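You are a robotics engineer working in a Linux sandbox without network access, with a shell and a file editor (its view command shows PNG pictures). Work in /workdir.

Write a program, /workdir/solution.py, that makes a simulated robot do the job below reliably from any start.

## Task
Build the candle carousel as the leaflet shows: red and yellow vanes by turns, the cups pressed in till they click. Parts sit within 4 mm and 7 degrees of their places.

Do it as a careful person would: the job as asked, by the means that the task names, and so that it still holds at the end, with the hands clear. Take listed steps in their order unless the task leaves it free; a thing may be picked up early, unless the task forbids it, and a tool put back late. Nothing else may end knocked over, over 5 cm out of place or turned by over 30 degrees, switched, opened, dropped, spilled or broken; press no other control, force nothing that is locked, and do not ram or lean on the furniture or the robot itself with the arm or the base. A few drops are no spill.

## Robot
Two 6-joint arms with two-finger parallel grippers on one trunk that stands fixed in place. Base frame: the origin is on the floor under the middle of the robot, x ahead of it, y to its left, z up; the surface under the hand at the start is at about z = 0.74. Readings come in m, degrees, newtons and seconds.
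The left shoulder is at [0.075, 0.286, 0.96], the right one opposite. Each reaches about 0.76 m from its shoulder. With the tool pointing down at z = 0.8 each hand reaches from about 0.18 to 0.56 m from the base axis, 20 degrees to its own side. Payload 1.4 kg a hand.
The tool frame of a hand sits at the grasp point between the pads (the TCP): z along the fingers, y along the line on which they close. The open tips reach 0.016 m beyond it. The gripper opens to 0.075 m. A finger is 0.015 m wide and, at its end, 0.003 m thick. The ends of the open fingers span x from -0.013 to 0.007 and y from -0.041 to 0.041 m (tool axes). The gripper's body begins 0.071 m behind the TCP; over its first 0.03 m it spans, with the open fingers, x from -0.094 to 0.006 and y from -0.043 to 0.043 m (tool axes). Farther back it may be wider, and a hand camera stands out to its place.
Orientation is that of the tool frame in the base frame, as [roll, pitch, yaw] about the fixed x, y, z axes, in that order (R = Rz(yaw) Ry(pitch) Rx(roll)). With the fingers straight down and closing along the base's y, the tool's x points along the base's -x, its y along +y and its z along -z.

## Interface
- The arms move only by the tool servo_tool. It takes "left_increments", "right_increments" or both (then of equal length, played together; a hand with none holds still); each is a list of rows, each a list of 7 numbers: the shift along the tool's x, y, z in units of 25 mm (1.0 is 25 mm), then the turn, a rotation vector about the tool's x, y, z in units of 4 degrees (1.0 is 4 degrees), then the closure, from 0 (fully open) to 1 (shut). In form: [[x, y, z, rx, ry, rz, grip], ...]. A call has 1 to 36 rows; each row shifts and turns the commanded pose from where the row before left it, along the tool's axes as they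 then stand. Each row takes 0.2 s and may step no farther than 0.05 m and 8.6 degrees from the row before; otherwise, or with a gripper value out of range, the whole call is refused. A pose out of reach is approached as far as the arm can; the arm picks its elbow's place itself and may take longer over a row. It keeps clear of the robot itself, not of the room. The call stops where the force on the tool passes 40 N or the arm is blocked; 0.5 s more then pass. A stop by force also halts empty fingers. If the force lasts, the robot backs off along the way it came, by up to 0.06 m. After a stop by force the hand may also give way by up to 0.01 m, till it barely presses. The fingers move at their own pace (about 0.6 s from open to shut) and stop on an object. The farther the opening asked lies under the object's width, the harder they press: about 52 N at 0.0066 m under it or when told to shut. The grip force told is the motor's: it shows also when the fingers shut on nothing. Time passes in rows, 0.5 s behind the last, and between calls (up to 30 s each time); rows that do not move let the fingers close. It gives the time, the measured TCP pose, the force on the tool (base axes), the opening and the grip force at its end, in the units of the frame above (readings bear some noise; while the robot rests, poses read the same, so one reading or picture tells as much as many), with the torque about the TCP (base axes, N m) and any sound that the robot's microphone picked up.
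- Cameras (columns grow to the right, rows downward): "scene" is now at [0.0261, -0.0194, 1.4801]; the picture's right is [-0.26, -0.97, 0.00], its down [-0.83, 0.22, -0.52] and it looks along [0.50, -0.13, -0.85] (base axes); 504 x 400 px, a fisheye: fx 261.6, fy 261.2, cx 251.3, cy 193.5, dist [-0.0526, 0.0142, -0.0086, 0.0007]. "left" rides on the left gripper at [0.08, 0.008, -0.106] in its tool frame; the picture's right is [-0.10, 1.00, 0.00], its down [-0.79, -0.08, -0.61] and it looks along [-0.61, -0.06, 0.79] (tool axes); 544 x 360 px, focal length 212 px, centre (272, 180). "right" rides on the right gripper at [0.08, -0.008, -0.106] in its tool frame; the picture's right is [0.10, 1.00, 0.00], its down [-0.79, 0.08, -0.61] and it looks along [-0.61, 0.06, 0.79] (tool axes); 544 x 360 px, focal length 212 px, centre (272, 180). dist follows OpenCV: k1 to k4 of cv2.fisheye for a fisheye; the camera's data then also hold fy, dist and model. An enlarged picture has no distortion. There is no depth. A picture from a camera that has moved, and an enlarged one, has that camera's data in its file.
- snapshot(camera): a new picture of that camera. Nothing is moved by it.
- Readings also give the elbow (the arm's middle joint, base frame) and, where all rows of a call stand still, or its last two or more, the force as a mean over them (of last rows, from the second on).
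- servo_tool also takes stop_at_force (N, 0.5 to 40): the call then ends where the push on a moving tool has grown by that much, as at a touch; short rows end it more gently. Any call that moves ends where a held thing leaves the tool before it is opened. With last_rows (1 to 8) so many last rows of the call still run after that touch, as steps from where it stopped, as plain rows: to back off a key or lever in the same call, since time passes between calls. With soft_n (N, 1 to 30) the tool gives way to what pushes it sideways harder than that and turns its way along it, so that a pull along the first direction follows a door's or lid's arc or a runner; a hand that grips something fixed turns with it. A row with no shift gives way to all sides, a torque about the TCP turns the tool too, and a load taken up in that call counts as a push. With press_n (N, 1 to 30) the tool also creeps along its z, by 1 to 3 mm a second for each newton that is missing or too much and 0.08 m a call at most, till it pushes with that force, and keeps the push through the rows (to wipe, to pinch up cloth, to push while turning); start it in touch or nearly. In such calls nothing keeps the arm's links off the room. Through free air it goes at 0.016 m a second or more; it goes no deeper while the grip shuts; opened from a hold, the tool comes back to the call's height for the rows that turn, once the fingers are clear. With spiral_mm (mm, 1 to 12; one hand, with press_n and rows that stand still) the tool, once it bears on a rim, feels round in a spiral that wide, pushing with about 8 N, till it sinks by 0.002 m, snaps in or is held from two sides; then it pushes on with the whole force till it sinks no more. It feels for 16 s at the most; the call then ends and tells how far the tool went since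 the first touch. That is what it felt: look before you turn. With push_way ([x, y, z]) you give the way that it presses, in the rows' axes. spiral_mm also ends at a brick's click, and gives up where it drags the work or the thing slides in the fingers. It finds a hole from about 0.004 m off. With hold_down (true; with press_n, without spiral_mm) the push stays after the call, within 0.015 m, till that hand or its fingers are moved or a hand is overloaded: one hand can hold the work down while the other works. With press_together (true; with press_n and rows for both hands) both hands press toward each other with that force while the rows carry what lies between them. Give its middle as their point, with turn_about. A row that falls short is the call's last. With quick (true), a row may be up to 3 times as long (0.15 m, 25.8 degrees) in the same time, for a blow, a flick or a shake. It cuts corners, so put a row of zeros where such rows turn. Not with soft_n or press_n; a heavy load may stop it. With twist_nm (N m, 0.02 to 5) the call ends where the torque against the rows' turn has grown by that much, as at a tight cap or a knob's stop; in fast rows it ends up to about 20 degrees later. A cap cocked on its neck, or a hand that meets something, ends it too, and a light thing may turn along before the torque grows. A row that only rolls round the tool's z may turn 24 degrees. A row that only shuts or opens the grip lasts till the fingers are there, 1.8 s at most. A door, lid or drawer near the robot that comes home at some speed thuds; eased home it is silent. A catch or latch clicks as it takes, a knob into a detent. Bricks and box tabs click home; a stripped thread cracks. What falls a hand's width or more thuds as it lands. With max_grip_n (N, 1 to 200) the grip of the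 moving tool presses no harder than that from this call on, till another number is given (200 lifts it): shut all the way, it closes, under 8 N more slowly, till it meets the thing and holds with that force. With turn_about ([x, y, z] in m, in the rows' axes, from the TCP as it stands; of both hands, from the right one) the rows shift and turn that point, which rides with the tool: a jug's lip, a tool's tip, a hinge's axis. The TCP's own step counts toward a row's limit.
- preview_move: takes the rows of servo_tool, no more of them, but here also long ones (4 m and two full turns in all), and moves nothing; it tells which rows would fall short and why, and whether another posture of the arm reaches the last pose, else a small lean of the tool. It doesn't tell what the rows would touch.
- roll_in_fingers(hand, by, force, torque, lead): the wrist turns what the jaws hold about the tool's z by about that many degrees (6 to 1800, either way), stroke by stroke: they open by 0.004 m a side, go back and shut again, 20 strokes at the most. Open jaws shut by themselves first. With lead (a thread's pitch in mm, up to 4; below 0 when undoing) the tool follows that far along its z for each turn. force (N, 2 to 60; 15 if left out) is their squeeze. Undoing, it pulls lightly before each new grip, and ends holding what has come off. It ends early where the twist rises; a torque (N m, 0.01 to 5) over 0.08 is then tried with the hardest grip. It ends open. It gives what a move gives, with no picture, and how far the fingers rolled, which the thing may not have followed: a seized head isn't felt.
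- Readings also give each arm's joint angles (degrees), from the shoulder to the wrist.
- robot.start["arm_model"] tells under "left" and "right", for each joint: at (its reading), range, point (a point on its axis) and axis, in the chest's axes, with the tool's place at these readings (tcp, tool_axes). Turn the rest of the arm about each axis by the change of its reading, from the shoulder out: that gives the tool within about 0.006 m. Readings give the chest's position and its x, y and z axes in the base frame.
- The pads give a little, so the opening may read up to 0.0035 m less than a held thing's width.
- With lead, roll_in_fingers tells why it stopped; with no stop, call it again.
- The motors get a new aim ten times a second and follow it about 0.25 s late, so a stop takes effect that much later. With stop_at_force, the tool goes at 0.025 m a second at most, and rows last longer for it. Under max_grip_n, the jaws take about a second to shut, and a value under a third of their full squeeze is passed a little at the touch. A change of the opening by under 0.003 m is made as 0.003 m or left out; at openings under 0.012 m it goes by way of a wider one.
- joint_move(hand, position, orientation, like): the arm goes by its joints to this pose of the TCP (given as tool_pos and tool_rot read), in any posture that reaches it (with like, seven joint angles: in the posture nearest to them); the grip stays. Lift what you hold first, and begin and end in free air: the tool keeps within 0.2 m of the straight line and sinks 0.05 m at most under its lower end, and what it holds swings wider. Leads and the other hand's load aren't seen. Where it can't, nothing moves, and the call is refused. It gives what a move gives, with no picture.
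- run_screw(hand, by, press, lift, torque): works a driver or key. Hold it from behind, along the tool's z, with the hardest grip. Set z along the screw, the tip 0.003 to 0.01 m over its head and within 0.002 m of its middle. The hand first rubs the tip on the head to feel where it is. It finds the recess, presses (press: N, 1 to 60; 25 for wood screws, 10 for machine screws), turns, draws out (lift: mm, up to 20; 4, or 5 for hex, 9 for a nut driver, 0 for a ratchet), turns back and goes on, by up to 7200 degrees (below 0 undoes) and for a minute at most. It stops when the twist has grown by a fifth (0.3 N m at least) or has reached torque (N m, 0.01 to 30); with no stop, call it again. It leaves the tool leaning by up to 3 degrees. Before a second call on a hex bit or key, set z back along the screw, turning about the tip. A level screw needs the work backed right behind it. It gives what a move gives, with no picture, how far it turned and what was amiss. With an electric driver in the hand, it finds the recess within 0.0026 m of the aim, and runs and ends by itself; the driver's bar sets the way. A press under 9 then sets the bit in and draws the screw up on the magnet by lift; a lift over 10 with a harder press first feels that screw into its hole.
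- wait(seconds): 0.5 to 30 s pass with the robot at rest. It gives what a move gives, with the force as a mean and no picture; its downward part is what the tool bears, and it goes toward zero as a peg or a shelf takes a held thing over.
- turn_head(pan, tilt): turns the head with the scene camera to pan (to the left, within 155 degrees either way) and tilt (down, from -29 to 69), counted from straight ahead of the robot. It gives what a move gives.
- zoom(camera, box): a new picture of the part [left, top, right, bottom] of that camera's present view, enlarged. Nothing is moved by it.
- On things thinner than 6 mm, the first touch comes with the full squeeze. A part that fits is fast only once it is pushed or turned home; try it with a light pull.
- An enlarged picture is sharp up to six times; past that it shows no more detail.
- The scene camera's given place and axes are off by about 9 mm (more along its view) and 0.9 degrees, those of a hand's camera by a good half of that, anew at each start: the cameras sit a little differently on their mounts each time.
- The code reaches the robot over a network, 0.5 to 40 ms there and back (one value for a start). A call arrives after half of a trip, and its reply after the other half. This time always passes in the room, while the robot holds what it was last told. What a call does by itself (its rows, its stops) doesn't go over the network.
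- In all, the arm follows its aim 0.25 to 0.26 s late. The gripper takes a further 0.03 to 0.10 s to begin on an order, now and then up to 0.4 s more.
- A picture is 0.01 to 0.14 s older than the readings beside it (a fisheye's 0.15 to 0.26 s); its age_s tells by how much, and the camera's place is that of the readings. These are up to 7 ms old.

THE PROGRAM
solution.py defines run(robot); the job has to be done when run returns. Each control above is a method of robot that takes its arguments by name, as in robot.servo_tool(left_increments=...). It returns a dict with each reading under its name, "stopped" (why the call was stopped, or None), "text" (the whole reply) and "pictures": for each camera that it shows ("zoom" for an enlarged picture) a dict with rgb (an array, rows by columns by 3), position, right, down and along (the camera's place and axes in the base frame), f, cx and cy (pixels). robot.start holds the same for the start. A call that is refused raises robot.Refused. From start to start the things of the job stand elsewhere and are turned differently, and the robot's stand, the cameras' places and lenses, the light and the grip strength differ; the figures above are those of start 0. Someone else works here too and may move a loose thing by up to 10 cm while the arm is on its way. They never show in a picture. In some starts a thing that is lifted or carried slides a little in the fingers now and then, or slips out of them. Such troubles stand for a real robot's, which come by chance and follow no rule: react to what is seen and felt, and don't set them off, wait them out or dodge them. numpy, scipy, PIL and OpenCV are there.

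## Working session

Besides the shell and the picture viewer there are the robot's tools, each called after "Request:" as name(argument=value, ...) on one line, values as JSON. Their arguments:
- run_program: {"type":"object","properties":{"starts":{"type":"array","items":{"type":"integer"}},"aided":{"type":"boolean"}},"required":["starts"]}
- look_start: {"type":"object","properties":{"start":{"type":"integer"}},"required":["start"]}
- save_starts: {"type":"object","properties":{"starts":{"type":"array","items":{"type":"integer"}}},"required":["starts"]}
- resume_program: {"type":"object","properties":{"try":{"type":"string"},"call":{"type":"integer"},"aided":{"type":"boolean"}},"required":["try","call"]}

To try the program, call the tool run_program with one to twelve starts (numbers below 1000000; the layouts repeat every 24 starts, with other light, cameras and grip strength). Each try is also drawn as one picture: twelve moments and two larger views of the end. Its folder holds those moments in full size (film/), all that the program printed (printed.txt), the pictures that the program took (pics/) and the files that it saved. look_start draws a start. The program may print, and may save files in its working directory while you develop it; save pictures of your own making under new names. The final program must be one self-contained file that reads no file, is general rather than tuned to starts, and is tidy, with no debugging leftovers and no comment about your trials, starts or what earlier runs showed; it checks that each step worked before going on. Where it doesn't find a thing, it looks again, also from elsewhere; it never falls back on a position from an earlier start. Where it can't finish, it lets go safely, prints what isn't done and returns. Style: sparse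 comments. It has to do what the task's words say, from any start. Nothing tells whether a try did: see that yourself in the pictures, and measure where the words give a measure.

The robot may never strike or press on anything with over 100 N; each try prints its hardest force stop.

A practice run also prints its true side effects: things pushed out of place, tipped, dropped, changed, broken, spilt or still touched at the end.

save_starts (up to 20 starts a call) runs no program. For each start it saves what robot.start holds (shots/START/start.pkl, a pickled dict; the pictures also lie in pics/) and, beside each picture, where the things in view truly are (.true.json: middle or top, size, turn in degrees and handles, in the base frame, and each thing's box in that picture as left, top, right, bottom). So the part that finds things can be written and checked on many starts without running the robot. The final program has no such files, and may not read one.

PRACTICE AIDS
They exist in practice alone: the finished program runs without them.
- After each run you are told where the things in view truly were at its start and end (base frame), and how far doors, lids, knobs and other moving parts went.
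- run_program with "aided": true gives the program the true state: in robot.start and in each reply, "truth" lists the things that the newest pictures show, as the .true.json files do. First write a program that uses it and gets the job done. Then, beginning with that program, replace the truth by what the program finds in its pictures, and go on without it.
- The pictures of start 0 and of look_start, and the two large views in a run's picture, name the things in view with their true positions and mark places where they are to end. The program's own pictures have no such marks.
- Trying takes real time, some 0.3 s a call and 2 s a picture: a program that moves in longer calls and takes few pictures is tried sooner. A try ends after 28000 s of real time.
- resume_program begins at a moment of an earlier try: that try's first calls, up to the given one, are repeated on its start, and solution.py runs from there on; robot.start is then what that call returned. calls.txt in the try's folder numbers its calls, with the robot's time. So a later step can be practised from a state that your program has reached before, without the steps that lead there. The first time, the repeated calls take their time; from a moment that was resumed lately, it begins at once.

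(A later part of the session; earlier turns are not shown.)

```bash
cd /workdir; cat src/e_world.py src/g_cell.py src/b_parts.py
```

```text
# ---------------------------------------------------------------- keeping clear

def ball_row(a, b, radius, count):
    return [(*p, radius) for p in np.linspace(a, b, count)]


def finger_balls():
    z, front, back, thick = np.array(FINGER_ROOT + FINGER).T
    balls = []
    for at, count in ((15, 4), (10, 4), (4, 5), (-3, 5), (-11, 6), (-20, 5), (-30, 4), (-42, 4), (-58, 4)):
        r = np.interp(at, z, thick) / 2
        balls += ball_row((np.interp(at, z, front) - r, r, at), (np.interp(at, z, back) + r, r, at), r, count)
    return np.array(balls) * MM


FINGER_BALLS = finger_balls()
PALM_BALLS = MM * np.array(
    [(x, y, -80, 15) for x in (-6, -31, -56, -81) for y in (-32, -11, 11, 32)] + [(-80, 0, -102, 18)]
    + ball_row((-44, 0, -105), (-44, 0, -140), 32, 2) + ball_row((-5, 0, -120), (68, 0, -119), 8, 7))
LINK_BALLS = {1: MM * np.array(ball_row((0, 0, 90), (0, 0, 264), 48, 4)),
              2: MM * np.array(ball_row((55, 0, 55), (245, 0, 60), 42, 5)),
              3: MM * np.array(ball_row((10, 0, -35), (5, 0, -70), 40, 2)),
              4: MM * np.array(ball_row((0, 0, 0), (60, 0, 0), 38, 3))}
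FAR = 0.04


def hand_balls(opening, hand):
    lens = MM * np.array([90, 8 if hand == "left" else -8, -118, 17])
    balls = np.vstack([FINGER_BALLS, FINGER_BALLS * [1, -1, 1, 1], PALM_BALLS, lens])
    moving = np.repeat([0.5, -0.5, 0], [len(FINGER_BALLS), len(FINGER_BALLS), len(PALM_BALLS) + 1])
    return balls[:, :3] + np.multiply.outer(np.multiply.outer(opening, moving), [0, 1, 0]), balls[:, 3]


def carry(T, P):
    """Points P in each of the frames T."""
    return P @ np.swapaxes(T[..., :3, :3], -1, -2) + T[..., None, :3, 3]


def clearance(centres, radii, things):
    """For each set of balls, the least distance to the table and the things, up to FAR."""
    least = np.minimum((centres[..., 2] - radii).min(-1) - TABLE_Z, FAR)
    lo, hi = centres.min((0, 1)) - radii.max() - FAR, centres.max((0, 1)) + radii.max() + FAR
    for thing in things:
        a, b = thing.bounds()
        if (a < hi).all() and (b > lo).all():
            reach = radii + FAR
            near = np.ones(centres.shape[:2], bool)
            for k in range(3):
                near &= (centres[..., k] > a[k] - reach) & (centres[..., k] < b[k] + reach)
            i, j = np.nonzero(near)
            np.minimum.at(least, i, thing.shape.distance(apply(inv(thing.pose), centres[i, j])) - radii[j] - thing.margin)
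    return least


def body_distance(P):
    """How far the points are from the robot's plate, the arms' columns and the head's pole."""
    x, y, z = P[..., 0], np.abs(P[..., 1]), P[..., 2]
    plate = np.hypot(np.maximum(x - 0.168, 0), np.maximum(z - 0.865, 0))
    column = np.hypot(x - 0.03, y - 0.3) - np.where(z < 1.04, 0.092, 0.06)
    return np.minimum(np.minimum(plate, column), np.hypot(x, y) - 0.07)


class Balls:
    def __init__(self, centres, radii):
        self.centres, self.radii = centres, radii

    def blocks(self, eye, P, *_):
        length = np.linalg.norm(P - eye, axis=1, keepdims=True)
        to = self.centres - eye
        along = (P - eye) / length @ to.T
        return (((to ** 2).sum(1) - along ** 2 < self.radii ** 2) & (along > 0.08) & (along < length)).any(1)


class Thing:
    """`state` is "loose", "held", "set" (in its place) or "scenery"; `margin` is kept clear besides."""

    def __init__(self, name, shape, pose, state="loose", margin=0.0):
        self.name, self.shape, self.pose, self.state, self.margin = name, shape, pose, state, margin
        self.kind, self.holder = KINDS.get(name), None
        self.parent = self.socket = self.seat = self.look = None

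    def middle(self):
        return apply(self.pose, self.shape.centre)

    def bounds(self):
        half = np.abs(self.pose[:3, :3]) @ self.shape.half + self.margin
        return self.middle() - half, self.middle() + half


class Socket:
    """A place for a part: its foot comes to lie at `seat` on the parent, `depth` below where the two first meet."""

    def __init__(self, parent, seat, depth):
        self.parent, self.seat, self.depth = parent, seat, depth

    def pose(self):
        return self.parent.pose @ self.seat

    def rim(self):
        """Points on the part and the parent around where they meet."""
        return apply(self.pose(), np.vstack([box_around([0, 0, self.depth + z], [0.005, 0.005, 0.001]) for z in (0.003, 0.01)]))

    def misfit(self, thing):
        """How far the thing is beside and above its seat in mm, and how far it is turned from it in degrees."""
        T = inv(self.pose()) @ thing.pose
        turned = np.degrees(np.linalg.norm(log_rot(T[:3, :3]))) if thing.kind.family == "vane" else angle(T[:3, 2], UP)
        return np.hypot(*T[:2, 3]) / MM, T[2, 3] / MM, turned

    def resting(self, thing):
        """The thing's pose on the parent once it is let go; a vane droops a little."""
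        if thing.kind.family == "vane":
            return self.seat @ shift(z=0.7 * MM) @ turn("y", 2.2)
        return self.seat @ turn("z", heading((inv(self.pose()) @ thing.pose)[:, 0]))

    def receive(self, thing):
        thing.state, thing.parent, thing.socket, thing.holder = "set", self.parent, self, None
        thing.seat = self.resting(thing)
        thing.pose = self.parent.pose @ thing.seat


SOCKETS = {"turntable": ("base", [shift(z=26 * MM)], 72), "pumpkin": ("turntable", around(41, 0.8, 3), 11.2),
           "cup": ("base", around(96.1, 9.3, 3), 10.7), "candle": ("cup", [shift(z=18.6 * MM)], 16),
           "hub": ("turntable", [shift(z=175.2 * MM)], 16), "vane": ("hub", around(20.6, 2.4, 6), 14.2)}


def free_sockets(cell, kind):
    """The empty places for that kind; red and yellow vanes go by turns."""
    parent_name, seats, depth = SOCKETS[kind.family]
    sockets = []
    for parent in cell.named(parent_name):
        here = [t for t in cell.children(parent) if t.kind.family == kind.family]
        slots = [int(np.argmin([np.abs(t.socket.seat - s).max() for s in seats])) for t in here]
        for i, seat in enumerate(seats):
            by_turns = kind.family != "vane" or all((i - k) % 2 == (t.kind is not kind) for k, t in zip(slots, here))
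            if parent.state in ("set", "scenery") and i not in slots and by_turns:
                sockets.append(Socket(parent, seat, depth * MM))
    return sockets


def route(start, goal, nodes, clear_between, lengths):
    """The shortest way over some of the nodes; steps are tried only when they lie on it."""
    nodes = np.vstack([start, goal, nodes])
    cost = lengths(nodes[:, None] - nodes) + 0.03
    tried = set()
    for _ in range(400):
        before = dijkstra(cost, indices=1, return_predecessors=True)[1]
        way = [0]
        while way[-1] > 1 or len(way) == 1:
            way.append(before[way[-1]])
        if way[-1] != 1:
            return None
        for a, b in zip(way, way[1:]):
            if (a, b) not in tried:
                if not clear_between(nodes[a], nodes[b]):
                    cost[a, b] = cost[b, a] = 0
                    break
                tried.add((a, b))
        else:
            return nodes[way]
    return None


# ---------------------------------------------------------------- the robot and its head

def box_around(centre, half):
    return np.asarray(centre) + np.array(list(itertools.product((-1, 1), repeat=3))) * half


class Head:
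    def __init__(self, cell):
        self.cell, self.gains = cell, np.ones(3)
        cell.call("turn_head", pan=0, tilt=56)
        self.view = lens_of(cell.robot.snapshot(camera="scene")["pictures"]["scene"])
        self.pose = camera_pose(self.view)

    def camera(self):
        return self.pose

    def picture(self, points):
        """An enlarged picture from the head that holds these points."""
        P, view = apply(inv(self.pose), points), self.view
        off = np.hypot(P[:, 0], P[:, 1]) + 1e-9
        theta = np.arctan2(off, P[:, 2])
        bent = theta * (1 + sum(k * theta ** (2 * i + 2) for i, k in enumerate(view["dist"])))
        pixels = P[:, :2] * (bent / off)[:, None] * [view["f"], view["fy"]] + [view["cx"], view["cy"]]
        return Picture(self.cell.enlarge("scene", view, pixels), self.gains, camera_pose(view))


class Cell:
    def __init__(self, robot):
        self.robot, self.reply, self.things = robot, robot.start, []
        self.arms = [Arm(self, hand) for hand in HANDS]
        self.head = self.base = None
        self.clicks, self.misses = 0, collections.Counter()
        self.random = np.random.default_rng(0)

    def call(self, control, **arguments):
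        self.reply = getattr(self.robot, control)(**arguments)
        self.clicks += any(sound in self.reply["text"].partition("heard")[2] for sound in ("snap", "click"))
        for arm in self.arms:
            arm.read(self.reply)
        return self.reply

    def enlarge(self, camera, view, pixels):
        size = view["size"]
        lo, hi = np.clip(pixels.min(0), 0, size), np.clip(pixels.max(0), 0, size)
        shape = np.ones(2) if camera == "scene" else size / size[0]
        half = shape * min(max(((hi - lo) / shape).max(), size[0] / 6), (size / shape).min()) / 2
        middle = np.clip((lo + hi) / 2, half, size - half)
        box = np.clip([middle - half, middle + half], 0, size).ravel().tolist()
        return self.robot.zoom(camera=camera, box=box)["pictures"]["zoom"]

    def other(self, arm):
        return self.arms[arm is self.arms[0]]

    def named(self, name, state=None):
        return [t for t in self.things if t.name.endswith(name) and state in (None, t.state)]

    def children(self, parent):
        return [t for t in self.things if t.parent is parent]

    def forget(self, thing):
        for child in self.children(thing):
            self.forget(child)
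        self.things = [t for t in self.things if t is not thing]

    def settle(self, moved):
        """Brings holds, seats and all that rides on these things in line with their new poses."""
        for thing in moved:
            for arm in self.arms:
                if arm.load is thing:
                    arm.hold = inv(arm.pose()) @ thing.pose
            if thing.parent:
                thing.seat = inv(thing.parent.pose) @ thing.pose
            for child in self.children(thing):
                if child not in moved:
                    child.pose = thing.pose @ child.seat
                    self.settle([child])

    @contextlib.contextmanager
    def supposing(self, thing, pose):
        """Has the thing stand elsewhere for a while, in thought."""
        before, thing.pose = thing.pose, pose
        self.settle([thing] if thing.state == "set" else [])
        try:
            yield
        finally:
            thing.pose = before
            self.settle([thing] if thing.state == "set" else [])

    def turned(self, degrees):
        turntable = self.named("turntable", "set")[0]
        return self.supposing(turntable, turntable.pose @ turn("z", degrees))

    def park(self, arm):
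        """Takes the arm aside; a load stays low over the table."""
        goal = arm.rest
        if arm.load:
            q = arm.model.joints_for(np.array([shift(x, y * arm.side, z) @ leaning(10 * arm.side, 30) for z in np.arange(0.85, 1.1, 0.04)
                                               for x, y in ((0.4, 0.4), (0.45, 0.34), (0.37, 0.32), (0.48, 0.42))]))
            q = q[arm.model.room(q) > 6]
            q[:, 5] = arm.q[5]
            goal = q[np.argmax(np.minimum(arm.clearance(q, arm.opening, arm.carried(), mate=False), 0.03))]
        if arm.sweep(goal - arm.q) > 0.03:
            arm.travel(goal)

    def screens(self, eye, point, radius, but=()):
        """The things and arms that may hide something within `radius` of the point."""
        ray, reach = unit(point - eye), np.linalg.norm(point - eye)
        found = []
        for t in self.things + [s for arm in self.arms for s in arm.screens()]:
            if t.name == "arm":
                found.append(t)
            elif t not in but and t.name != "leaflet":
                to = t.middle() - eye
                if np.linalg.norm(to - ray * np.clip(to @ ray, 0, reach)) < radius + t.shape.radius:
                    found.append(t)
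        return found


# ---------------------------------------------------------------- the kit, in mm; a part's origin is its foot

def rounded(length, width, r):
    corners = ((1, 1), (-1, 1), (-1, -1), (1, -1))
    return np.vstack([circle(sx * (length / 2 - r), sy * (width / 2 - r), r, 16)[np.arange(4 * i, 4 * i + 5) % 16]
                      for i, (sx, sy) in enumerate(corners)])


def board(length, width, holes, radius):
    return Shape([Plate("wood", rounded(length, width, 9.5), 20, shift(z=0.01))],
                 [Mouths([circle(holes, y, radius) for y in (-75, 0, 75)], 20)])


def row_of(x, z):
    return [shift(x * MM, y * MM, z * MM) for y in (-75, 0, 75)]


def around(x, z, count):
    return [turn("z", 360 * i / count) @ shift(x * MM, 0, z * MM) for i in range(count)]


LEAF_SIDE = [(0, 7.8), (1.2, 12), (3, 13.8), (5.5, 14.1), (10, 12.7), (14.5, 11.6), (17.5, 12.6), (21, 17.2), (23.5, 21),
             (26, 21.9), (29, 20.3), (33, 17.5), (36.5, 17.2), (40, 19.7), (43, 22.7), (45.5, 23.9), (48, 22.9),
             (52, 18.9), (56, 16), (60, 16.2), (65, 17.7), (68, 17.3), (71, 13.8), (74.5, 6), (78, 0.9), (82, 1.1)]
LEAF = shift(26.6 * MM, 0, 27.2 * MM) @ turn("x", -30.5)


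def vane(colour):
    stem = [(-3.8, 0), (3.8, 0), (4.6, 0.9), (4.6, 14.2), (18.2, 14.2), (36, 23.1), (36, 30.8), (-5.9, 30.9), (-5.9, 14.2),
            (-4.6, 14.2), (-4.6, 0.9)]
    leaf = [(x, -y) for x, y in LEAF_SIDE] + [(85.6, 0)] + LEAF_SIDE[::-1]
    return Shape([Plate("wood", stem, 4.8, turn("x", 90)), Plate(colour, leaf, 1.5, LEAF, sharp=False)])


BASE = Shape([Lathe("wood", [(0, 3, 0), (122, 3, 0), (122, 20, 1), (0, 20, 0)], 96),
              Lathe("metal", [(0, 20, 0), (8.15, 20, 1), (8.15, 23.4, 1), (2.8, 23.4, 0), (2.8, 91, 0), (0.8, 98, 0),
                              (0, 98, 0)], 24)],
             [Mouths(ring_of(circle(96.1, 0, 5.5), 3), 20)])
TURNTABLE = Shape([Lathe("green", [(0, 0, 0), (61, 0, 1), (61, 12, 1), (0, 12, 0)]),
                   Lathe("wood", [(0, 12, 0), (10.6, 12, 1), (10.3, 87, 0), (11.6, 95, 0), (10.3, 101, 0), (10, 159.3, 0),
                                  (8.5, 164, 0), (11, 170.3, 0), (11, 175.2, 1), (6, 175.2, 1), (6, 189.3, 0), (4.8, 191.2, 1),
                                  (0, 191.2, 0)], rough=0.25)],
                  [Mouths(ring_of(circle(41, 0, 4.7), 3), 12)])
PUMPKIN = Shape([Lathe("orange", [(0, 15, 0), (10, 15, 0), (12.9, 17, 0), (15.2, 21, 0), (16.3, 25, 0), (16.3, 29, 0),
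                                  (15.6, 33, 0), (13.4, 37, 0), (10.5, 39.4, 0), (7, 40, 0), (0, 38, 0)], 24, 0.7),
                 Lathe("wood", [(0, 0, 0), (3.2, 0, 0), (4, 1, 0), (4, 11.2, 0), (11, 11.2, 1), (11, 15.2, 1), (0, 15.2, 0)]),
                 Lathe("stalk", [(0, 38, 0), (2.9, 39, 0), (1.7, 45, 0), (0, 48, 0)], 12, 1.2)])
CUP = Shape([Lathe("brass", [(0, 0, 0), (4.2, 0, 0), (5, 1.2, 0), (5, 11, 0), (16.7, 11, 0), (19, 13.6, 1), (12, 15.6, 1),
                             (12, 34.6, 1), (9.3, 34.6, 1), (8.35, 33.6, 1), (8.35, 18.6, 1), (0, 18.6, 0)])])
CANDLE = Shape([Lathe("wax", [(0, 0, 0), (7.2, 0, 0), (8, 1, 0), (8, 72.5, 0), (7.2, 73.7, 1), (0, 74, 0)], 32),
                Lathe("wick", [(0, 74, 0), (0.6, 74, 0), (0.6, 82, 0), (0, 82, 0)], 6)])
HUB = Shape([Lathe("wood", [(0, 0, 0), (29, 0, 0), (29, 16.6, 1), (0, 16.6, 0)]),
             Lathe("dark", [(0, 16.6, 0), (9.6, 16.6, 1), (7, 21, 0), (10.9, 26, 0), (10.9, 30, 0), (9, 31, 0),
                            (8.4, 39.7, 0), (0.3, 48, 0), (0, 48, 0)], 24, 0.3)],
            [Mouths(ring_of(oblong(20.6, 0, 9.3, 5.3), 6), 16.6)])
LEAFLET = Shape([Plate("paper", [(0, 0), (175, 0), (175, 260), (148, 260)], 424, turn("x", 90))])
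BOARDS = {board(200, 220, -75, 5.3): {"cup": row_of(-75, 9.5), "candle": row_of(-17, 6), "vane": row_of(36, 6)},
          board(120, 200, -34.6, 4.2): {"pumpkin": row_of(-34.6, 9.3), "vane": row_of(27, 6)}}


class Kind:
    """`paint` finds it, in a patch of at least `area` mm2 about `spot`. It lies at one of the `rests`, given as roll and
    pitch, or near one of the `leanings`; a turn by `period` about its axis doesn't show."""

    def __init__(self, name, shape, count, paint, area, spot, rests, leanings, period=None):
        self.name, self.shape, self.count, self.paint, self.area = name, shape, count, paint, area
        self.spot, self.period, self.family = np.array(spot) * MM, period, name.split()[-1]
        self.rests, self.leanings = ([r if np.ndim(r) else (r, 0) for r in rolls] for rolls in (rests, leanings))


VANE_LIES = ([(41, 10.5), (53, 6)],
             [(0, 0), (25, 5), (85, 5), (120, 0), (150, 0), (180, 0), (-144, 0), (-90, 0), (-45, 10), (30, -15), (60, -15),
              (100, -15), (-120, -15), (-170, -15)])
KINDS = {k.name: k for k in (
    Kind("turntable", TURNTABLE, 1, "green", 2500, (0, 0, 12), (0, 106), (), 120),
    Kind("pumpkin", PUMPKIN, 3, "orange", 250, (0, 0, 28), (0, 72), (100, 138)),
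    Kind("cup", CUP, 3, "brass", 200, (0, 0, 19), (0, 42, 108, 180), (25, 75)),
    Kind("candle", CANDLE, 3, "white", 150, (0, 0, 55), (0, 90), (75, 105)),
    Kind("hub", HUB, 1, "wood", 700, (0, 0, 14), (0, 90, 132), (), 60),
    Kind("red vane", vane("red"), 3, "red", 200, (68, 0, 28), *VANE_LIES),
    Kind("yellow vane", vane("yellow"), 3, "yellow", 200, (68, 0, 28), *VANE_LIES))}

FINGER = [(-30, 9.1, -37.2, 12.8), (-13.2, 8.5, -27.3, 6.5), (16, 6.8, -6, 2.55)]
FINGER_ROOT = [(-70, 9, -94, 28), (-58, 8.5, -88, 24), (-48, 8.5, -62, 20)]
FULL_OPENING = 0.075


def fingers(opening, whole=False):
    return Shape([Finger(FINGER_ROOT * whole + FINGER, opening / 2 + 0.7 * MM, side) for side in (1, -1)])


# ---------------------------------------------------------------- colours

WOOD_RGB, TABLE_RGB = np.array([200, 168, 124]), np.array([128, 97, 76])
# From pale to deep, as log(red / green) and log(green / blue), and the width of that band.
TINTS = {"wood": (0.13, 0.24, 0.25, 0.55, 0.06), "yellow": (0.17, 0.5, 0.28, 1.35, 0.065),
         "orange": (0.44, 0.5, 0.75, 1.45, 0.1), "red": (0.42, 0.0, 1.25, 0.25, 0.12),
         "green": (-0.05, 0.25, -0.16, 0.65, 0.08), "brass": (0.15, 0.6, 0.6, 1.7, 0.17),
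         "white": (0.0, 0.02, 0.08, 0.15, 0.06), "wax": (0.0, 0.02, 0.18, 0.27, 0.05),
         "paper": (-0.02, -0.08, 0.04, 0.02, 0.07), "stalk": (0.08, 0.25, 0.2, 0.6, 0.1)}


def tint(paint, rgb):
    """How well the colours pass for that paint, from 0 to 1."""
    u0, v0, u1, v1, width = TINTS[paint]
    c = np.log(rgb + 4)
    u, v, du, dv = c[..., 0] - c[..., 1] - u0, c[..., 1] - c[..., 2] - v0, u1 - u0, v1 - v0
    t = np.clip((u * du + v * dv) / (du * du + dv * dv), 0, 1)
    return 1 / (1 + (((u - t * du) ** 2 + (v - t * dv) ** 2) / width ** 2) ** 2)


def plausible(paint, inner, outer, rim):
    """How likely an edge with these colours on its two sides is one of that paint."""
    if paint == "hole":
        return (inner.sum(-1) < 0.85 * outer.sum(-1)) * 1.0
    if paint == "hand":
        grey = np.abs(inner[..., 0] - inner[..., 2]) < 15 + 0.25 * inner[..., 0]
        return np.where(inner.sum(-1) < outer.sum(-1), 1.0, 0.3) * np.where(grey, 1.0, 0.3)
    if paint not in TINTS:
        return np.ones(inner.shape[:2])
    mine, beyond = tint(paint, inner), tint(paint, outer)
    if paint == "brass":
        mine = np.maximum(mine, inner[..., 0] > 225)
    if paint == "wood":
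        return 0.35 + 0.65 * np.where(rim, mine, np.maximum(mine, beyond))
    return (0.15 + 0.85 * np.where(rim, mine, np.maximum(mine, beyond))) * (1 - 0.4 * beyond * rim)
```

```bash
cd /workdir; cat src/h_find.py
```

```text
# ---------------------------------------------------------------- finding things

class Plan:
    """Pictures from one place, laid onto the level of the boards' tops."""
    CELL, LEVEL, CORNER = 0.002, TABLE_Z + 0.02, np.array([0.18, -0.66])

    def __init__(self, pictures, camera, arms=()):
        x, y = np.meshgrid(np.arange(360), np.arange(660), indexing="ij")
        self.points = np.dstack([np.dstack([x, y]) * self.CELL + self.CORNER, np.full(x.shape, self.LEVEL)])
        self.rgb, best = np.zeros(x.shape + (3,), np.float32), np.zeros(x.shape)
        for picture in pictures:
            P = apply(inv(camera @ picture.turned), self.points)
            u = picture.project(P)
            inside = np.minimum(u, picture.size - 1 - u).min(-1) * (P[..., 2] > 0)
            self.rgb[inside > best] = picture.sample(u)[inside > best]
            best = np.maximum(best, inside)
        self.pictures, self.eye, seen = pictures, camera[:3, 3], np.uint8(best > 0)
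        for arm in arms:
            for centre, radius in zip(*arm.balls(arm.q, arm.opening, arm.carried())):
                if centre[2] < self.eye[2] - 0.05:
                    scale = (self.eye[2] - self.LEVEL) / (self.eye[2] - centre[2])
                    cv2.circle(seen, self.cells(centre[None])[0].tolist(), int((radius + 0.006) * scale / self.CELL), 0, -1)
        self.seen = seen > 0

    def cells(self, P):
        P = self.eye + (P - self.eye) * (self.LEVEL - self.eye[2]) / (P[:, 2:] - self.eye[2])
        return np.int32((P[:, :2] - self.CORNER) / self.CELL)[:, ::-1].copy()

    def mask(self, paint):
        mask = (tint(paint, self.rgb) > 0.5) & self.seen
        return mask & (self.rgb.mean(-1) > {"white": 125, "paper": 125, "wood": 112}.get(paint, 0))

    def cover(self, thing, pad=0.006):
        """Where the thing shows in the plan."""
        mask = np.zeros(self.seen.shape, np.uint8)
        for solid in thing.shape.solids:
            P = apply(thing.pose, solid.vertices)
            P = P[P[:, 2] < self.eye[2] - 0.02]
            if len(P):
                cv2.fillConvexPoly(mask, cv2.convexHull(self.cells(P)), 1)
        return cv2.dilate(mask, np.ones((2 * int(pad / self.CELL) + 1,) * 2, np.uint8)) > 0

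    def match(self, mask, outline, yaws):
        """The pose on the table at which an outline best fits the mask."""
        small = cv2.resize(np.float32(mask), None, fx=0.5, fy=0.5, interpolation=cv2.INTER_AREA)
        half, best = int(np.linalg.norm(outline, axis=1).max() / self.CELL / 2) + 5, (-np.inf,)
        for yaw in yaws:
            inside = np.zeros((2 * half + 1,) * 2, np.uint8)
            corners = outline @ turn("z", yaw)[:2, :2].T / self.CELL / 2 + half
            cv2.fillConvexPoly(inside, np.int32(np.round(corners))[:, ::-1].copy(), 1)
            band = cv2.dilate(inside, np.ones((7, 7), np.uint8)) - inside
            fit = cv2.filter2D(small, -1, np.float32(inside / inside.sum() - 0.6 * band / band.sum()))
            i, j = np.unravel_index(fit.argmax(), fit.shape)
            best = max(best, (fit[i, j], i, j, yaw))
        return frame([*self.points[2 * best[1], 2 * best[2], :2], TABLE_Z]) @ turn("z", best[3])

    def patches(self, mask, area):
        """Middle and long direction of each patch of at least that many mm2, the largest first."""
        mask = cv2.morphologyEx(np.uint8(mask), cv2.MORPH_OPEN, np.ones((2, 2), np.uint8))
        mask = cv2.morphologyEx(mask, cv2.MORPH_CLOSE, np.ones((5, 5), np.uint8))
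        count, labels, stats, _ = cv2.connectedComponentsWithStats(mask)
        found = []
        for i in 1 + np.argsort(-stats[1:, 4]):
            if stats[i, 4] * (self.CELL / MM) ** 2 >= area:
                P = self.points[labels == i]
                found.append((P.mean(0), heading(np.linalg.eigh(np.cov(P[:, :2].T))[1][:, 1])))
        return found


def on_ray(eye, point, z):
    return eye + (point - eye) * (z - eye[2]) / (point[2] - eye[2])


def level_prior(mm, yaw, tilt=0.01, height=0.05):
    return spread([mm, mm, height], [tilt, tilt, yaw])


def best_fit(picture, camera, shape, starts, screens=(), reach=0.008):
    """The best of the sights that begin at these guesses."""
    sights = [Sight(picture, camera, shape, guess, screens, 110) for guess in starts]
    scale = picture.f / np.linalg.norm(apply(starts[0].pose, shape.centre) - camera.pose[:3, 3])
    for s in sights:
        snap_to(s, int(np.clip(reach * scale, 4, 80)), s.body, level=s.body.known[2, 2] > 0.1 / MM ** 2)
        adjust([s], (int(np.clip(0.004 * scale, 5, 14)),))
    sights = sorted(sights, key=lambda s: -s.gain)[:4]
    for s in sights:
        s.count = 220
        adjust([s], (int(np.clip(0.003 * scale, 5, 10)), 5, 4))
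    return max(sights, key=lambda s: s.gain)


def on_table(pose):
    return frame([*pose[:2, 3], TABLE_Z]) @ turn("z", heading(pose[:, 0]))


def tile_of(cell, plan, point):
    return min(plan.pictures, key=lambda p: np.linalg.norm(p.project(apply(inv(cell.head.pose @ p.turned), point)) - p.size / 2))


def find_flat(cell, plan, shape, others):
    """Seeks the base or a board where the others aren't; gives its pose, or None."""
    mask = plan.mask("wood")
    for thing in others:
        mask &= ~plan.cover(thing)
    if shape is BASE:
        pose, yaws = plan.match(mask | plan.mask("green"), circle(0, 0, 0.122), [0]), range(0, 120, 15)
    else:
        pose, yaws = plan.match(mask, shape.solids[0].polygon, range(-90, 90, 3)), (0, 180)
    starts = [Guess(pose @ turn("z", yaw), level_prior(15, 12, 0.8, 14)) for yaw in yaws]
    sight = best_fit(tile_of(cell, plan, pose[:3, 3]), Guess(cell.head.pose), shape, starts)
    note("flat", sight.score, sight.body.pose[:3, 3] / MM, shot=[sight])  #D
    return sight.body.pose if sight.score > 0.45 else None


def find_scenery(cell, pictures):
    """Sets the colours right and finds the base, the boards and the leaflet; they also show how the head sits."""
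    head, found = cell.head, []

    def balance(gains):
        head.gains = head.gains * gains
        for p in pictures:
            p.rgb *= np.float32(gains)
        return Plan(pictures, head.pose)

    plan = Plan(pictures, head.pose)
    plan = balance(TABLE_RGB / np.median(plan.rgb[50:300, 60:600].reshape(-1, 3), 0))
    middle = plan.match(plan.mask("wood"), circle(0, 0, 0.122), [0])[:3, 3]
    plan = balance(WOOD_RGB / np.median(plan.rgb[np.linalg.norm(plan.points - middle, axis=2) < 0.1], 0))
    for shape in (BASE, *BOARDS):
        pose = find_flat(cell, plan, shape, found)
        if pose is not None:
            found.append(Thing("base" if shape is BASE else "board", shape, pose, "scenery"))
        elif shape is BASE:
            raise Trouble("the base isn't in view")
    camera = Guess(head.pose, known_about(head.pose, head.pose[:3, 3], (6, 6, 14), 0.7))
    sights = [Sight(tile_of(cell, plan, t.middle()), camera, t.shape, Guess(t.pose, level_prior(25, 3)), count=400) for t in found]
    for sight in sights:
        sight.body.prior = on_table(sight.body.pose)
    adjust(sights, (6, 6, 4, 4))
    note("scenery", np.array([s.score for s in sights]), gap(camera.pose, head.pose) * MD, shot=sights)  #D
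    head.pose, cell.base = camera.pose, found[0]
    for thing, sight in zip(found, sights):
        thing.pose = sight.body.pose
    cell.things += found + find_leaflet(Plan(pictures, head.pose))


def follow_boards(cell, plan):
    for board in cell.named("board"):
        sight = Sight(tile_of(cell, plan, board.middle()), Guess(cell.head.pose), board.shape, Guess(board.pose, level_prior(5, 2)),
                      cell.screens(plan.eye, board.middle(), board.shape.radius, [board]))
        adjust([sight], (6, 4))
        pose = sight.body.pose
        if sight.score < 0.45:
            pose = find_flat(cell, plan, board.shape, [t for t in cell.things if t.state == "scenery" and t is not board])
        if pose is not None and np.linalg.norm(gap(pose, board.pose) * [1, 1, 0, 0, 0, 0.1]) > 0.003:
            note("board moved", sight.score, gap(pose, board.pose) * MD)  #D
            board.pose = on_table(pose)


def find_leaflet(plan):
    paper = plan.mask("paper") & (plan.points[..., 0] > 0.55) & (np.abs(plan.points[..., 1]) < 0.6)
    count, labels, stats, _ = cv2.connectedComponentsWithStats(np.uint8(paper))
    if count < 2 or stats[1:, 4].max() < 2000:
        return []
    paper = cv2.morphologyEx(np.uint8(labels == 1 + stats[1:, 4].argmax()), cv2.MORPH_CLOSE, np.ones((9, 9), np.uint8))
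    columns = np.nonzero(paper.any(0))[0]
    front = np.array([on_ray(plan.eye, p, TABLE_Z) for p in plan.points[paper.argmax(0)[columns], columns]])
    lines = [(p, unit(q - p)) for p, q in itertools.combinations(front[::8], 2)]
    on = max((np.abs(cross(front - p, way)[:, 2]) < 0.004 for p, way in lines), key=np.sum)
    a, b = front[on][[0, -1]]
    return [Thing("leaflet", LEAFLET, frame((a + b) / 2) @ turn("z", heading(b - a) - 90), "scenery", 0.002)]


def ground(cell, P):
    """How far these points are from the table and what lies flat on it."""
    supports = [t for t in cell.things if t.name in ("base", "board") or t.name == "turntable" and t.state == "set"]
    return np.min([P[..., 2] - TABLE_Z] + [t.shape.distance(apply(inv(t.pose), P)) for t in supports], 0)


def lay(cell, shape, pose, eye):
    """The pose moved along the line of sight until the shape rests on something."""
    skin = apply(pose, shape.skin(0.004))
    ray = unit(skin.mean(0) - eye)
    t = (TABLE_Z - skin[:, 2].min()) / ray[2]
    if ground(cell, skin + t * ray).min() < -0.005:
        t += 0.045 / ray[2]
        for _ in range(8):
            t += ground(cell, skin + t * ray).min()
    return shift(*(t * ray)) @ pose


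def guesses(cell, kind, eye, spot, direction):
    """The ways in which a thing of that kind could lie, with its patch of colour at the spot."""
    found = []
    for holder in cell.named("board"):
        for hole in BOARDS[holder.shape].get(kind.family, ()):
            seen = on_ray(eye, apply(holder.pose @ hole, kind.spot), spot[2])
            if np.linalg.norm(seen - spot) < 0.025:
                found.append(Guess(holder.pose @ hole, spread(1.8, 2.5), 0.12, holder))
    for i, (roll, pitch) in enumerate(kind.rests + kind.leanings):
        upright = roll in (0, 180) and kind.family != "vane"
        if kind.family == "vane":
            yaws = (direction, direction + 180)
        elif upright:
            yaws = np.arange(0, kind.period or 1, 15)
        else:
            yaws = (direction + 90, direction - 90) if kind.family == "candle" else range(0, 360, 40)
        known, favour = spread([25, 25, 8], 18), 0.0
        if i < len(kind.rests):
            known, favour = (level_prior(20, 15, 0.5, 2), 0.08) if upright else (level_prior(20, 18, 2.5, 2), 0.04)
        for yaw in yaws:
            pose = frame(spot) @ turn("z", yaw) @ turn("y", pitch) @ turn("x", roll) @ frame(-kind.spot)
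            found.append(Guess(lay(cell, kind.shape, pose, eye), known, favour))
    return found


def outline_points(centre, radius):
    return box_around(centre, 0.75 * radius + 0.012)


def explain(cell, picture, camera, kind, starts, eye, but=()):
    """The sight that best explains the picture; while that is poor, guesses are varied at random."""
    middle = apply(starts[0].pose, kind.shape.centre)
    screens = cell.screens(camera.pose[:3, 3], middle, kind.shape.radius + 0.02, but)
    sight = best_fit(picture, camera, kind.shape, starts, screens)
    for _ in range(3):
        if 0.25 < sight.score < (0.72 if kind.family == "vane" else 0.58):
            varied = []
            for i in range(36):
                pose = (starts[cell.random.integers(len(starts))].prior if i % 2 else sight.body.pose) @ frame(kind.spot)
                pose = nudge(pose, cell.random.normal(size=6) * [0.005, 0.005, 0, 0.2, 0.2, 0.2]) @ frame(-kind.spot)
                varied.append(Guess(lay(cell, kind.shape, pose, eye), spread([25, 25, 8], 18)))
            sight = max(sight, best_fit(picture, camera, kind.shape, varied, screens, 0.012), key=lambda s: s.gain)
    return sight


def identify(cell, viewer, kind, spot, direction, pictures):
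    """The thing of that kind that best explains the viewer's picture at the spot, and how well."""
    camera = Guess(viewer.camera())
    eye = camera.pose[:3, 3]
    starts = guesses(cell, kind, eye, spot, direction)
    region = outline_points(np.mean([apply(g.pose, kind.shape.centre) for g in starts[:2]], 0), kind.shape.radius)
    picture = next((p for p in pictures if p.holds(p.project(apply(inv(camera.pose @ p.turned), region))).all()), None)
    if picture is None:
        picture = viewer.picture(region)
        pictures.append(picture)
    sight = explain(cell, picture, camera, kind, starts, eye)
    thing = Thing(kind.name, kind.shape, sight.body.pose)
    thing.holder = sight.body.holder
    if not thing.holder:
        thing.pose = lay(cell, kind.shape, thing.pose, eye)
    thing.sight = sight  #D
    return thing, sight.score + sight.body.favour


def search(cell, viewer, plan):
    """Looks for the parts whose places aren't known."""
    pictures = []
    table = (np.abs(plan.points[..., 1]) < 0.63) & (plan.points[..., 0] < 0.86)
    for name in ("turntable", "red vane", "pumpkin", "yellow vane", "candle", "cup", "hub"):
        kind = KINDS[name]
        missing = kind.count - len(cell.named(name))
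        if not missing:
            continue
        mask = plan.mask(kind.paint) & table
        for thing in cell.things:
            if thing.name == "leaflet" or thing.kind and thing.kind.paint in RIVALS[kind.paint] or name == "hub":
                mask &= ~plan.cover(thing, 0.0 if thing.name == "leaflet" else 0.004)
        found = []
        for spot, direction in plan.patches(mask, kind.area)[:missing + 4]:
            if sum(score > 0.62 for _, score in found) < missing:
                found.append(identify(cell, viewer, kind, spot, direction, pictures))
        for thing, score in sorted(found, key=lambda f: -f[1]):
            apart = all(np.linalg.norm(t.middle() - thing.middle()) > 0.018 for t in cell.named(name))
            if score > 0.45 and apart and len(cell.named(name)) < kind.count:
                cell.things.append(thing)


RIVALS = {"green": (), "red": ("red",), "orange": ("orange",), "yellow": ("yellow",), "white": ("white",), "wood": (),
          "brass": ("brass", "yellow", "orange", "green")}


def refit(cell, picture, thing, known, yaws=(0,)):
    """Fits a part of the carousel, with what is stuck in it, starting from each of the turns; gives the sights."""
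    camera, tried = Guess(cell.head.camera()), []
    parts = [(thing, np.eye(4))] + [(t, t.seat) for t in cell.children(thing) if t.kind.count > 1]
    parts += [(t, seat @ t.seat) for part, seat in parts[1:] for t in cell.children(part)]
    for yaw in yaws:
        body = Guess(thing.pose @ turn("z", yaw), known)
        sights = []
        for part, seat in parts:
            screens = cell.screens(camera.pose[:3, 3], part.middle(), part.shape.radius, [p for p, _ in parts] if yaw else [part])
            sights.append(Sight(picture, camera, part.shape, body, screens, 300 if part is thing else 110, seat))
        if thing is cell.base:
            snap_to(sights[0], 40, body, level=True)
        adjust(sights, (9, 5, 4))
        tried.append(sights)
    best = max(tried, key=lambda sights: sum(s.gain for s in sights))
    thing.pose = best[0].body.pose
    cell.settle([thing])
    return {part: sight for (part, _), sight in zip(parts, best)}


def follow_carousel(cell, plan):
    """Finds where the base now stands and how the turntable and the hub are turned; forgets parts that have left them.
    Gives the picture of it."""
    base = cell.base

    def look():
        heights = (0, 0.24 if cell.named("turntable", "set") else 0.1)
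        return cell.head.picture(np.vstack([apply(base.pose, np.c_[circle(0, 0, 0.135), np.full(24, z)]) for z in heights]))

    for thing in cell.things:
        if thing.state == "set":
            thing.seat = thing.socket.resting(thing)
    base.pose, picture = on_table(base.pose), look()
    cell.settle([base])
    sights = refit(cell, picture, base, level_prior(10, 4))
    if sights[base].score < 0.5:
        pose = find_flat(cell, plan, BASE, cell.named("board"))
        if pose is None:
            raise Trouble("the base isn't in view")
        base.pose = on_table(pose)
        cell.settle([base])
        picture = look()
        sights = refit(cell, picture, base, level_prior(10, 6), range(0, 360, 15))
    rotors = cell.named("turntable", "set") + cell.named("hub", "set")
    for rotor, yaw in [(rotor, heading(rotor.pose[:, 0])) for rotor in rotors]:
        rotor.pose = rotor.pose @ turn("z", yaw - heading(rotor.pose[:, 0]))
        cell.settle([rotor])
        for yaws in (0, -10, 10, -20, 20), range(0, 360, 10):
            seen = refit(cell, picture, rotor, spread([1, 1, 0.5], [0.3, 0.3, 8]), yaws)
            if all(s.score > 0.4 for s in seen.values() if len(s.points) > 20):
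                break
        sights.update(seen)
    note("carousel", np.array([s.score for s in sights.values()]), base.pose[:2, 3], [round(heading(t.pose[:, 0]), 1) for t in cell.things if t.name in ("base", "turntable", "hub") and t.state != "loose"], shot=sights.values())  #D
    for thing, sight in sights.items():
        best = max(s.score for t, s in sights.items() if thing in (t, t.parent))
        if thing.name not in ("base", "cup") and best < 0.22 and len(sight.points) > 0.5 * sight.unscreened > 10:
            note("gone", thing.name, sight.score)  #D
            cell.forget(thing)
    return picture


def find_seated(cell, picture):
    """Looks in the empty places for parts that are missing; a cup is in its place only once it has clicked."""
    camera = Guess(cell.head.camera())
    for kind in KINDS.values():
        for socket in free_sockets(cell, kind):
            if kind.name != "cup" and len(cell.named(kind.name)) < kind.count:
                thing = Thing(kind.name, kind.shape, socket.pose())
                starts = [Guess(socket.parent.pose @ socket.resting(thing) @ turn("z", yaw), spread(1, [1.5, 1.5, 3]))
                          for yaw in range(0, kind.period or 1, 6)]
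                screens = cell.screens(camera.pose[:3, 3], thing.middle(), kind.shape.radius)
                sight = best_fit(picture, camera, kind.shape, starts, screens, 0.002)
                note("seated?", kind.name, sight.score, len(sight.points))  #D
                if sight.score > 0.52 and len(sight.points) > 40:
                    thing.pose = sight.body.pose
                    socket.receive(thing)
                    cell.things.append(thing)


def review(cell):
    """With the hands out of the way, looks over the table; loose things whose place looks different are sought anew."""
    for arm in sorted(cell.arms, key=lambda arm: arm.load is not None):
        cell.park(arm)
    head = cell.head = cell.head or Head(cell)
    tiles = [head.picture(box_around([0.52, y, 0.76], [0.29, 0.24, 0])) for y in (0.4, 0, -0.4)]
    first = not cell.base
    if first:
        find_scenery(cell, tiles)
    plan = Plan(tiles, head.pose, [arm for arm in cell.arms if arm.load])
    if not first:
        follow_boards(cell, plan)
        carousel = follow_carousel(cell, plan)
    look = cv2.blur(plan.rgb, (3, 3))
    for thing in cell.named("", "loose"):
        if thing.look and plan.seen[thing.look[0]].mean() > 0.95:
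            if (np.abs(look[thing.look[0]] - thing.look[1]).max(-1) > 22).mean() > 0.12:
                note("changed", thing.name)  #D
                cell.forget(thing)
    if not first:
        find_seated(cell, carousel)
    search(cell, head, plan)
    for thing in cell.named("", "loose"):
        patch = np.nonzero(plan.cover(thing, 0.002))
        if len(patch[0]) and plan.seen[patch].mean() > 0.95:
            thing.look = patch, look[patch]
```

```bash
cd /workdir; cat src/i_look.py
```

```text
# ---------------------------------------------------------------- looking from the hands

def outlooks(arm, point, distances, leans=(-10, 75), count=300, jitter=0.15):
    """Joint angles, picked at random, at which the hand's camera looks at the point."""
    random, poses = arm.cell.random, []
    facing = heading(point - arm.model.root[:3, 3])
    for _ in range(count):
        T = leaning(facing + random.uniform(-55, 55), random.uniform(*leans), random.uniform(-1, 1) ** 3 * 200)
        ahead = unit([*random.uniform(-jitter, jitter, 2), 1]) * random.uniform(*distances)
        poses.append(shift(*(point - apply(T @ arm.mount, ahead))) @ T)
    q = arm.model.joints_for(np.array(poses))
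    return q[arm.model.room(q) > 8]


def telling_views(arm, point, count):
    """Views of the base that tell the most about the arm."""
    q = outlooks(arm, point, (0.2, 0.3), (-15, 50), 900)
    tools = arm.model.true_pose(q)
    q = q[(tools[:, 2, 3] > TABLE_Z + 0.12) & ((tools @ arm.mount)[:, 2, 2] < -0.55)]
    q = q[arm.clearance(q, FULL_OPENING) >= FAR][:70]
    models, doubt, views = [arm.model.linearised(x, arm.mount)[1:] for x in q], arm.model.doubt, []
    for _ in range(count):
        best = int(np.argmax([np.linalg.slogdet(H @ doubt @ H.T + play)[1] for H, play in models]))
        H, play = models[best]
        doubt = doubt - doubt @ H.T @ np.linalg.solve(H @ doubt @ H.T + play, H @ doubt)
        views.append(q[best])
    return sorted(views, key=lambda x: x[5])


def seat_camera(arm, shots):
    """Finds the camera's place on the hand from the fingers in its pictures."""
    camera = Guess(arm.told_mount, spread(6, 0.4))
    sights = [Sight(picture, camera, fingers(opening), Guess(np.eye(4))) for picture, _, opening in shots]
    snap_to(sights[0], 24, camera)
    adjust(sights, (16, 10, 6, 4))
    if np.median([s.score for s in sights]) < 0.6:
        raise Trouble(f"the {arm.hand} camera doesn't show its fingers")
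    arm.mount = camera.pose


def sight_base(cell, arm, picture, q, opening):
    """Fits the hand's camera to the base, and lets the arm's model learn from that."""
    sights = []
    for roll in (0, -4, 4):
        camera = arm.model.expect(q, arm.mount)
        screens = [Thing("fingers", fingers(opening, True), camera.pose @ inv(arm.mount))]
        camera.pose = camera.pose @ turn("z", roll)
        sight = Sight(picture, camera, BASE, Guess(cell.base.pose), screens, 400)
        for reach, reaches in ((48, (12,)), (8, (8, 5, 4))):
            snap_to(sight, reach, camera)
            adjust([sight], reaches)
            screens[0].pose = camera.pose @ inv(arm.mount)
        sights.append(sight)
    sight = max(sights, key=lambda s: s.score)
    if sight.score > 0.5:
        arm.model.learn(q, arm.mount, sight.camera)
    return sight


def view_base(cell, arm):
    """Learns where the hand and its camera truly are, first from one high view of the base, then from several."""
    shots, top = [], apply(cell.base.pose, [0, 0, 20 * MM])
    way = unit((top - arm.model.root[:3, 3]) * [1, 1, 0])
    first = arm.model.joints_for(frame(arm.model.root[:3, 3] * [1, 1, 0] + 0.33 * way + 1.0 * UP) @ leaning(heading(way), 0))
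    for count in (1, 6):
        for i, q in enumerate(telling_views(arm, top, count) if shots else [first]):
            arm.asked = (0.075, 0.045, 0.02)[i % 3]
            arm.travel(q, 0.035)
            cell.call("wait", seconds=0.5)
            shots.append((Picture(cell.robot.snapshot(camera=arm.hand)["pictures"][arm.hand]), arm.q, arm.opening))
        arm.asked = FULL_OPENING
        seat_camera(arm, shots)
        arm.model.forget()
        sights = [s for s in (sight_base(cell, arm, *shot) for shot in shots) if s.score > 0.5]
        if len(sights) < 0.6 * len(shots):
            return False
    spots = np.c_[circle(0, 0, 0.06), np.full(24, 20 * MM)]
    wood = np.vstack([s.picture.sample(s.picture.project(apply(s.relative(), spots))[None])[0] for s in sights])
    arm.gains = WOOD_RGB / np.median(wood, 0)
    return True


def calibrate(cell, arm):
    """Views the base till it has stood still all the while."""
    for _ in range(4):
        before, seen = cell.base.pose, view_base(cell, arm)
        review(cell)
        if seen and np.linalg.norm(gap(cell.base.pose, before) * [1, 1, 1, 0.1, 0.1, 0.1]) < 0.002:
            return
        arm.model.forget()
    raise Trouble(f"the {arm.hand} camera doesn't show the base")


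def known_about(T, origin, mm, degrees):
    """Information on a pose at `origin` that is uncertain by so much along and about the axes of T."""
    A = np.kron(np.eye(2), T[:3, :3])
    A[:3, 3:] = -skew(origin - T[:3, 3]) @ T[:3, :3]
    return np.linalg.inv(A @ np.linalg.inv(spread(mm, degrees)) @ A.T)


def in_fingers(arm, looseness=1.0):
    return known_about(arm.pose(), arm.load.pose[:3, 3], (2 * looseness, 0.7, 2 * looseness), (2.5, 4 * looseness, 2.5))


def standing(thing, height=1.5):
    """What is known of a thing that isn't in a hand."""
    if thing.state != "loose":
        return spread([3, 3, height], [0.6, 0.6, 4])
    if angle(thing.pose[:3, 2], UP) < 5:
        return spread([6, 6, 1.2], [1.5, 1.5, 8])
    return known_about(frame(thing.middle()), thing.pose[:3, 3], [6, 6, 2], 6)


def whole_of(thing):
    return apply(thing.pose, box_around(thing.shape.centre, thing.shape.half + 0.014))


def observe(cell, viewers, known, focus):
    """Fits things to new pictures of the focus, trusting the first camera's place; gives each thing's best score."""
    pictures = [viewer.picture(focus) for viewer in viewers]
    keep("observe", cell, viewers, known, focus, pictures)  #D
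    before = [t.pose for t in known]  #D
    tried = []
    for reach in (0, 5 * MM, 12 * MM):
        if not tried or min((s.score for s in tried[-1] if len(s.points) > 20), default=0) < 0.58:
            tried.append(fit_together(cell, viewers, pictures, known, reach))
    sights = max(tried, key=lambda sights: sum(s.gain + 0.05 * len(s.points) * s.spacing * (sights is tried[0]) for s in sights))
    for thing, sight in zip(known, sights):
        thing.pose = sight.body.pose
    cell.settle(known)
    counts, scores = np.array([(len(s.points), s.score) for s in sights]).T.reshape(2, len(viewers), -1)
    note("observe", [t.name for t in known], scores, tried.index(sights), *[gap(t.pose, b) * MD for t, b in zip(known, before)], "cam", gap(sights[-1].camera.pose, sights[-1].camera.prior) * MD, shot=sights)  #D
    return (counts * scores / (counts + 15)).max(0)


def fit_together(cell, viewers, pictures, known, reach):
    """Sights of each thing in each picture, fitted after a search for shifts of up to `reach`."""
    bodies = {thing: Guess(thing.pose, information) for thing, information in known.items()}
    sights, riders = [], []
    for viewer, picture in zip(viewers, pictures):
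        camera = Guess(viewer.camera(), spread(2, 0.3) if sights else None)
        eye = camera.pose[:3, 3]
        for i, (thing, body) in enumerate(bodies.items()):
            screens = cell.screens(eye, thing.middle(), thing.shape.radius, [thing])
            sights.append(Sight(picture, camera, thing.shape, body, screens, 300))
            if reach:
                pixels = reach * picture.f / np.linalg.norm(thing.middle() - eye)
                snap_to(sights[-1], int(np.clip(pixels, 4, 80)), body if camera.known is None or i else camera)
            riders += [Sight(picture, camera, t.shape, body, cell.screens(eye, t.middle(), t.shape.radius, [t]), 110, t.seat)
                       for t in cell.children(thing) if t not in known and t.name in ("pumpkin", "cup")]
    adjust(sights + riders, (12, 8, 5, 4))
    return sights


def look_closer(cell, arm, thing):
    """Finds from the hand how a loose thing truly lies."""
    picture, camera, eye = arm.picture(whole_of(thing)), Guess(arm.camera()), cell.head.camera()[:3, 3]
    keep("closer", cell, arm, thing, picture)  #D
    starts = [Guess(thing.pose, standing(thing), 0.12, thing.holder)]
    sight = best_fit(picture, camera, thing.shape, starts, cell.screens(camera.pose[:3, 3], thing.middle(), thing.shape.radius, [thing]))
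    if sight.score < 0.6:
        others = guesses(cell, thing.kind, eye, apply(thing.pose, thing.kind.spot), heading(thing.pose[:, 0]))
        sight = max(sight, explain(cell, picture, camera, thing.kind, others, eye, [thing]), key=lambda s: s.gain)
    note("closer", thing.name, sight.score, gap(sight.body.pose, thing.pose) * MD, shot=[sight])  #D
    if sight.score < 0.4:
        cell.forget(thing)
        raise Trouble(f"the {thing.name} isn't where it was")
    thing.pose, thing.holder = sight.body.pose, sight.body.holder


def look_at_load(cell, arm, *other_holds):
    """Finds how the thing lies in the fingers."""
    thing, tool, camera = arm.load, arm.pose(), Guess(arm.camera())
    picture = arm.picture(whole_of(thing))
    keep("load", cell, arm, other_holds, picture)  #D
    screens, sights = cell.screens(camera.pose[:3, 3], tool[:3, 3], 0.01, [thing]), []
    for holds in ([arm.hold, *other_holds], [turn("y", tilt) @ arm.hold for tilt in (-12, 12, -28, 28, -50, 50)]):
        if not sights or sights[0].score < 0.6:
            starts = [Guess(tool @ T, known_about(tool, (tool @ T)[:3, 3], (4, 1, 4), (4, 8, 4))) for T in holds]
            sights.append(best_fit(picture, camera, thing.shape, starts, screens, 0.008))
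    sight = max(sights, key=lambda s: s.gain)
    note("load", sight.score, gap(inv(tool) @ sight.body.pose, arm.hold) * MD, arm.opening / MM, shot=[sight])  #D
    if sight.score < 0.35 or arm.opening < arm.width - 0.007:
        raise Trouble(f"the {thing.name} isn't in the fingers")
    thing.pose = sight.body.pose
    cell.settle([thing])


def look_around(cell, kind):
    """Seeks missing parts with the hands' cameras, from places that see past the carousel."""
    for x, y in ((0.6, 0.1), (0.45, 0.35), (0.62, 0.3), (0.4, 0.05)):
        for arm in cell.arms:
            q = outlooks(arm, np.array([x, y * arm.side, TABLE_Z]), (0.3, 0.42), (-10, 45))
            q = q[(arm.model.true_pose(q) @ arm.mount)[:, 2, 2] < -0.7]
            q = q[arm.clearance(q, FULL_OPENING, mate=False) >= FAR] if len(q) else q
            if len(q) and not arm.load:
                cell.park(cell.other(arm))
                arm.asked = FULL_OPENING
                arm.travel(q[np.argmin(arm.sweep(q - arm.q))])
                cell.call("wait", seconds=0.5)
                picture = Picture(cell.robot.snapshot(camera=arm.hand)["pictures"][arm.hand], arm.gains)
                search(cell, arm, Plan([picture], arm.camera()))
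                if cell.named(kind.name, "loose"):
                    return


def in_sight(cell, eye, points, but=(), more=()):
    """The share of the points that nothing hides from the eye."""
    hidden = np.zeros(len(points), bool)
    for t in [*cell.screens(eye, points.mean(0), 0.03, but), *more]:
        back = inv(t.pose)
        hidden |= t.shape.blocks(apply(back, eye), apply(back, points), 2 * MM, -0.4 * MM)
    return 1 - hidden.mean()


def post_lookout(cell, arm, points, but):
    """Sends the idle hand to where it sees the points across the working hand's line of sight."""
    idle, middle = cell.other(arm), points.mean(0)
    q = outlooks(idle, middle, (0.2, 0.46), (0, 75), 1100)
    eyes = (idle.model.true_pose(q) @ idle.mount)[:, :3, 3]
    rays = unit(eyes - middle)
    costs = (np.abs(rays @ unit(arm.camera()[:3, 3] - middle)) + 2 * np.maximum(0.4 - rays[:, 2], 0)
             + 1.5 * np.linalg.norm(eyes - middle, axis=1) + 0.2 * idle.sweep(q - idle.q))
    clear = np.nonzero(idle.clearance(q, FULL_OPENING) > 0.028)[0] if len(q) else []
    best = sorted(clear, key=lambda i: costs[i])[:25]
    own = fingers(FULL_OPENING, True)
    best.sort(key=lambda i: costs[i] - 3 * in_sight(cell, eyes[i], points, but, [Thing("fingers", own, idle.model.true_pose(q[i]))]))
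    idle.asked = FULL_OPENING
    for i in best[:3]:
        if idle.plan(q[i], 0.022) is not None:
            idle.travel(q[i])
            cell.call("wait", seconds=0.5)
            return idle
    return cell.head
```

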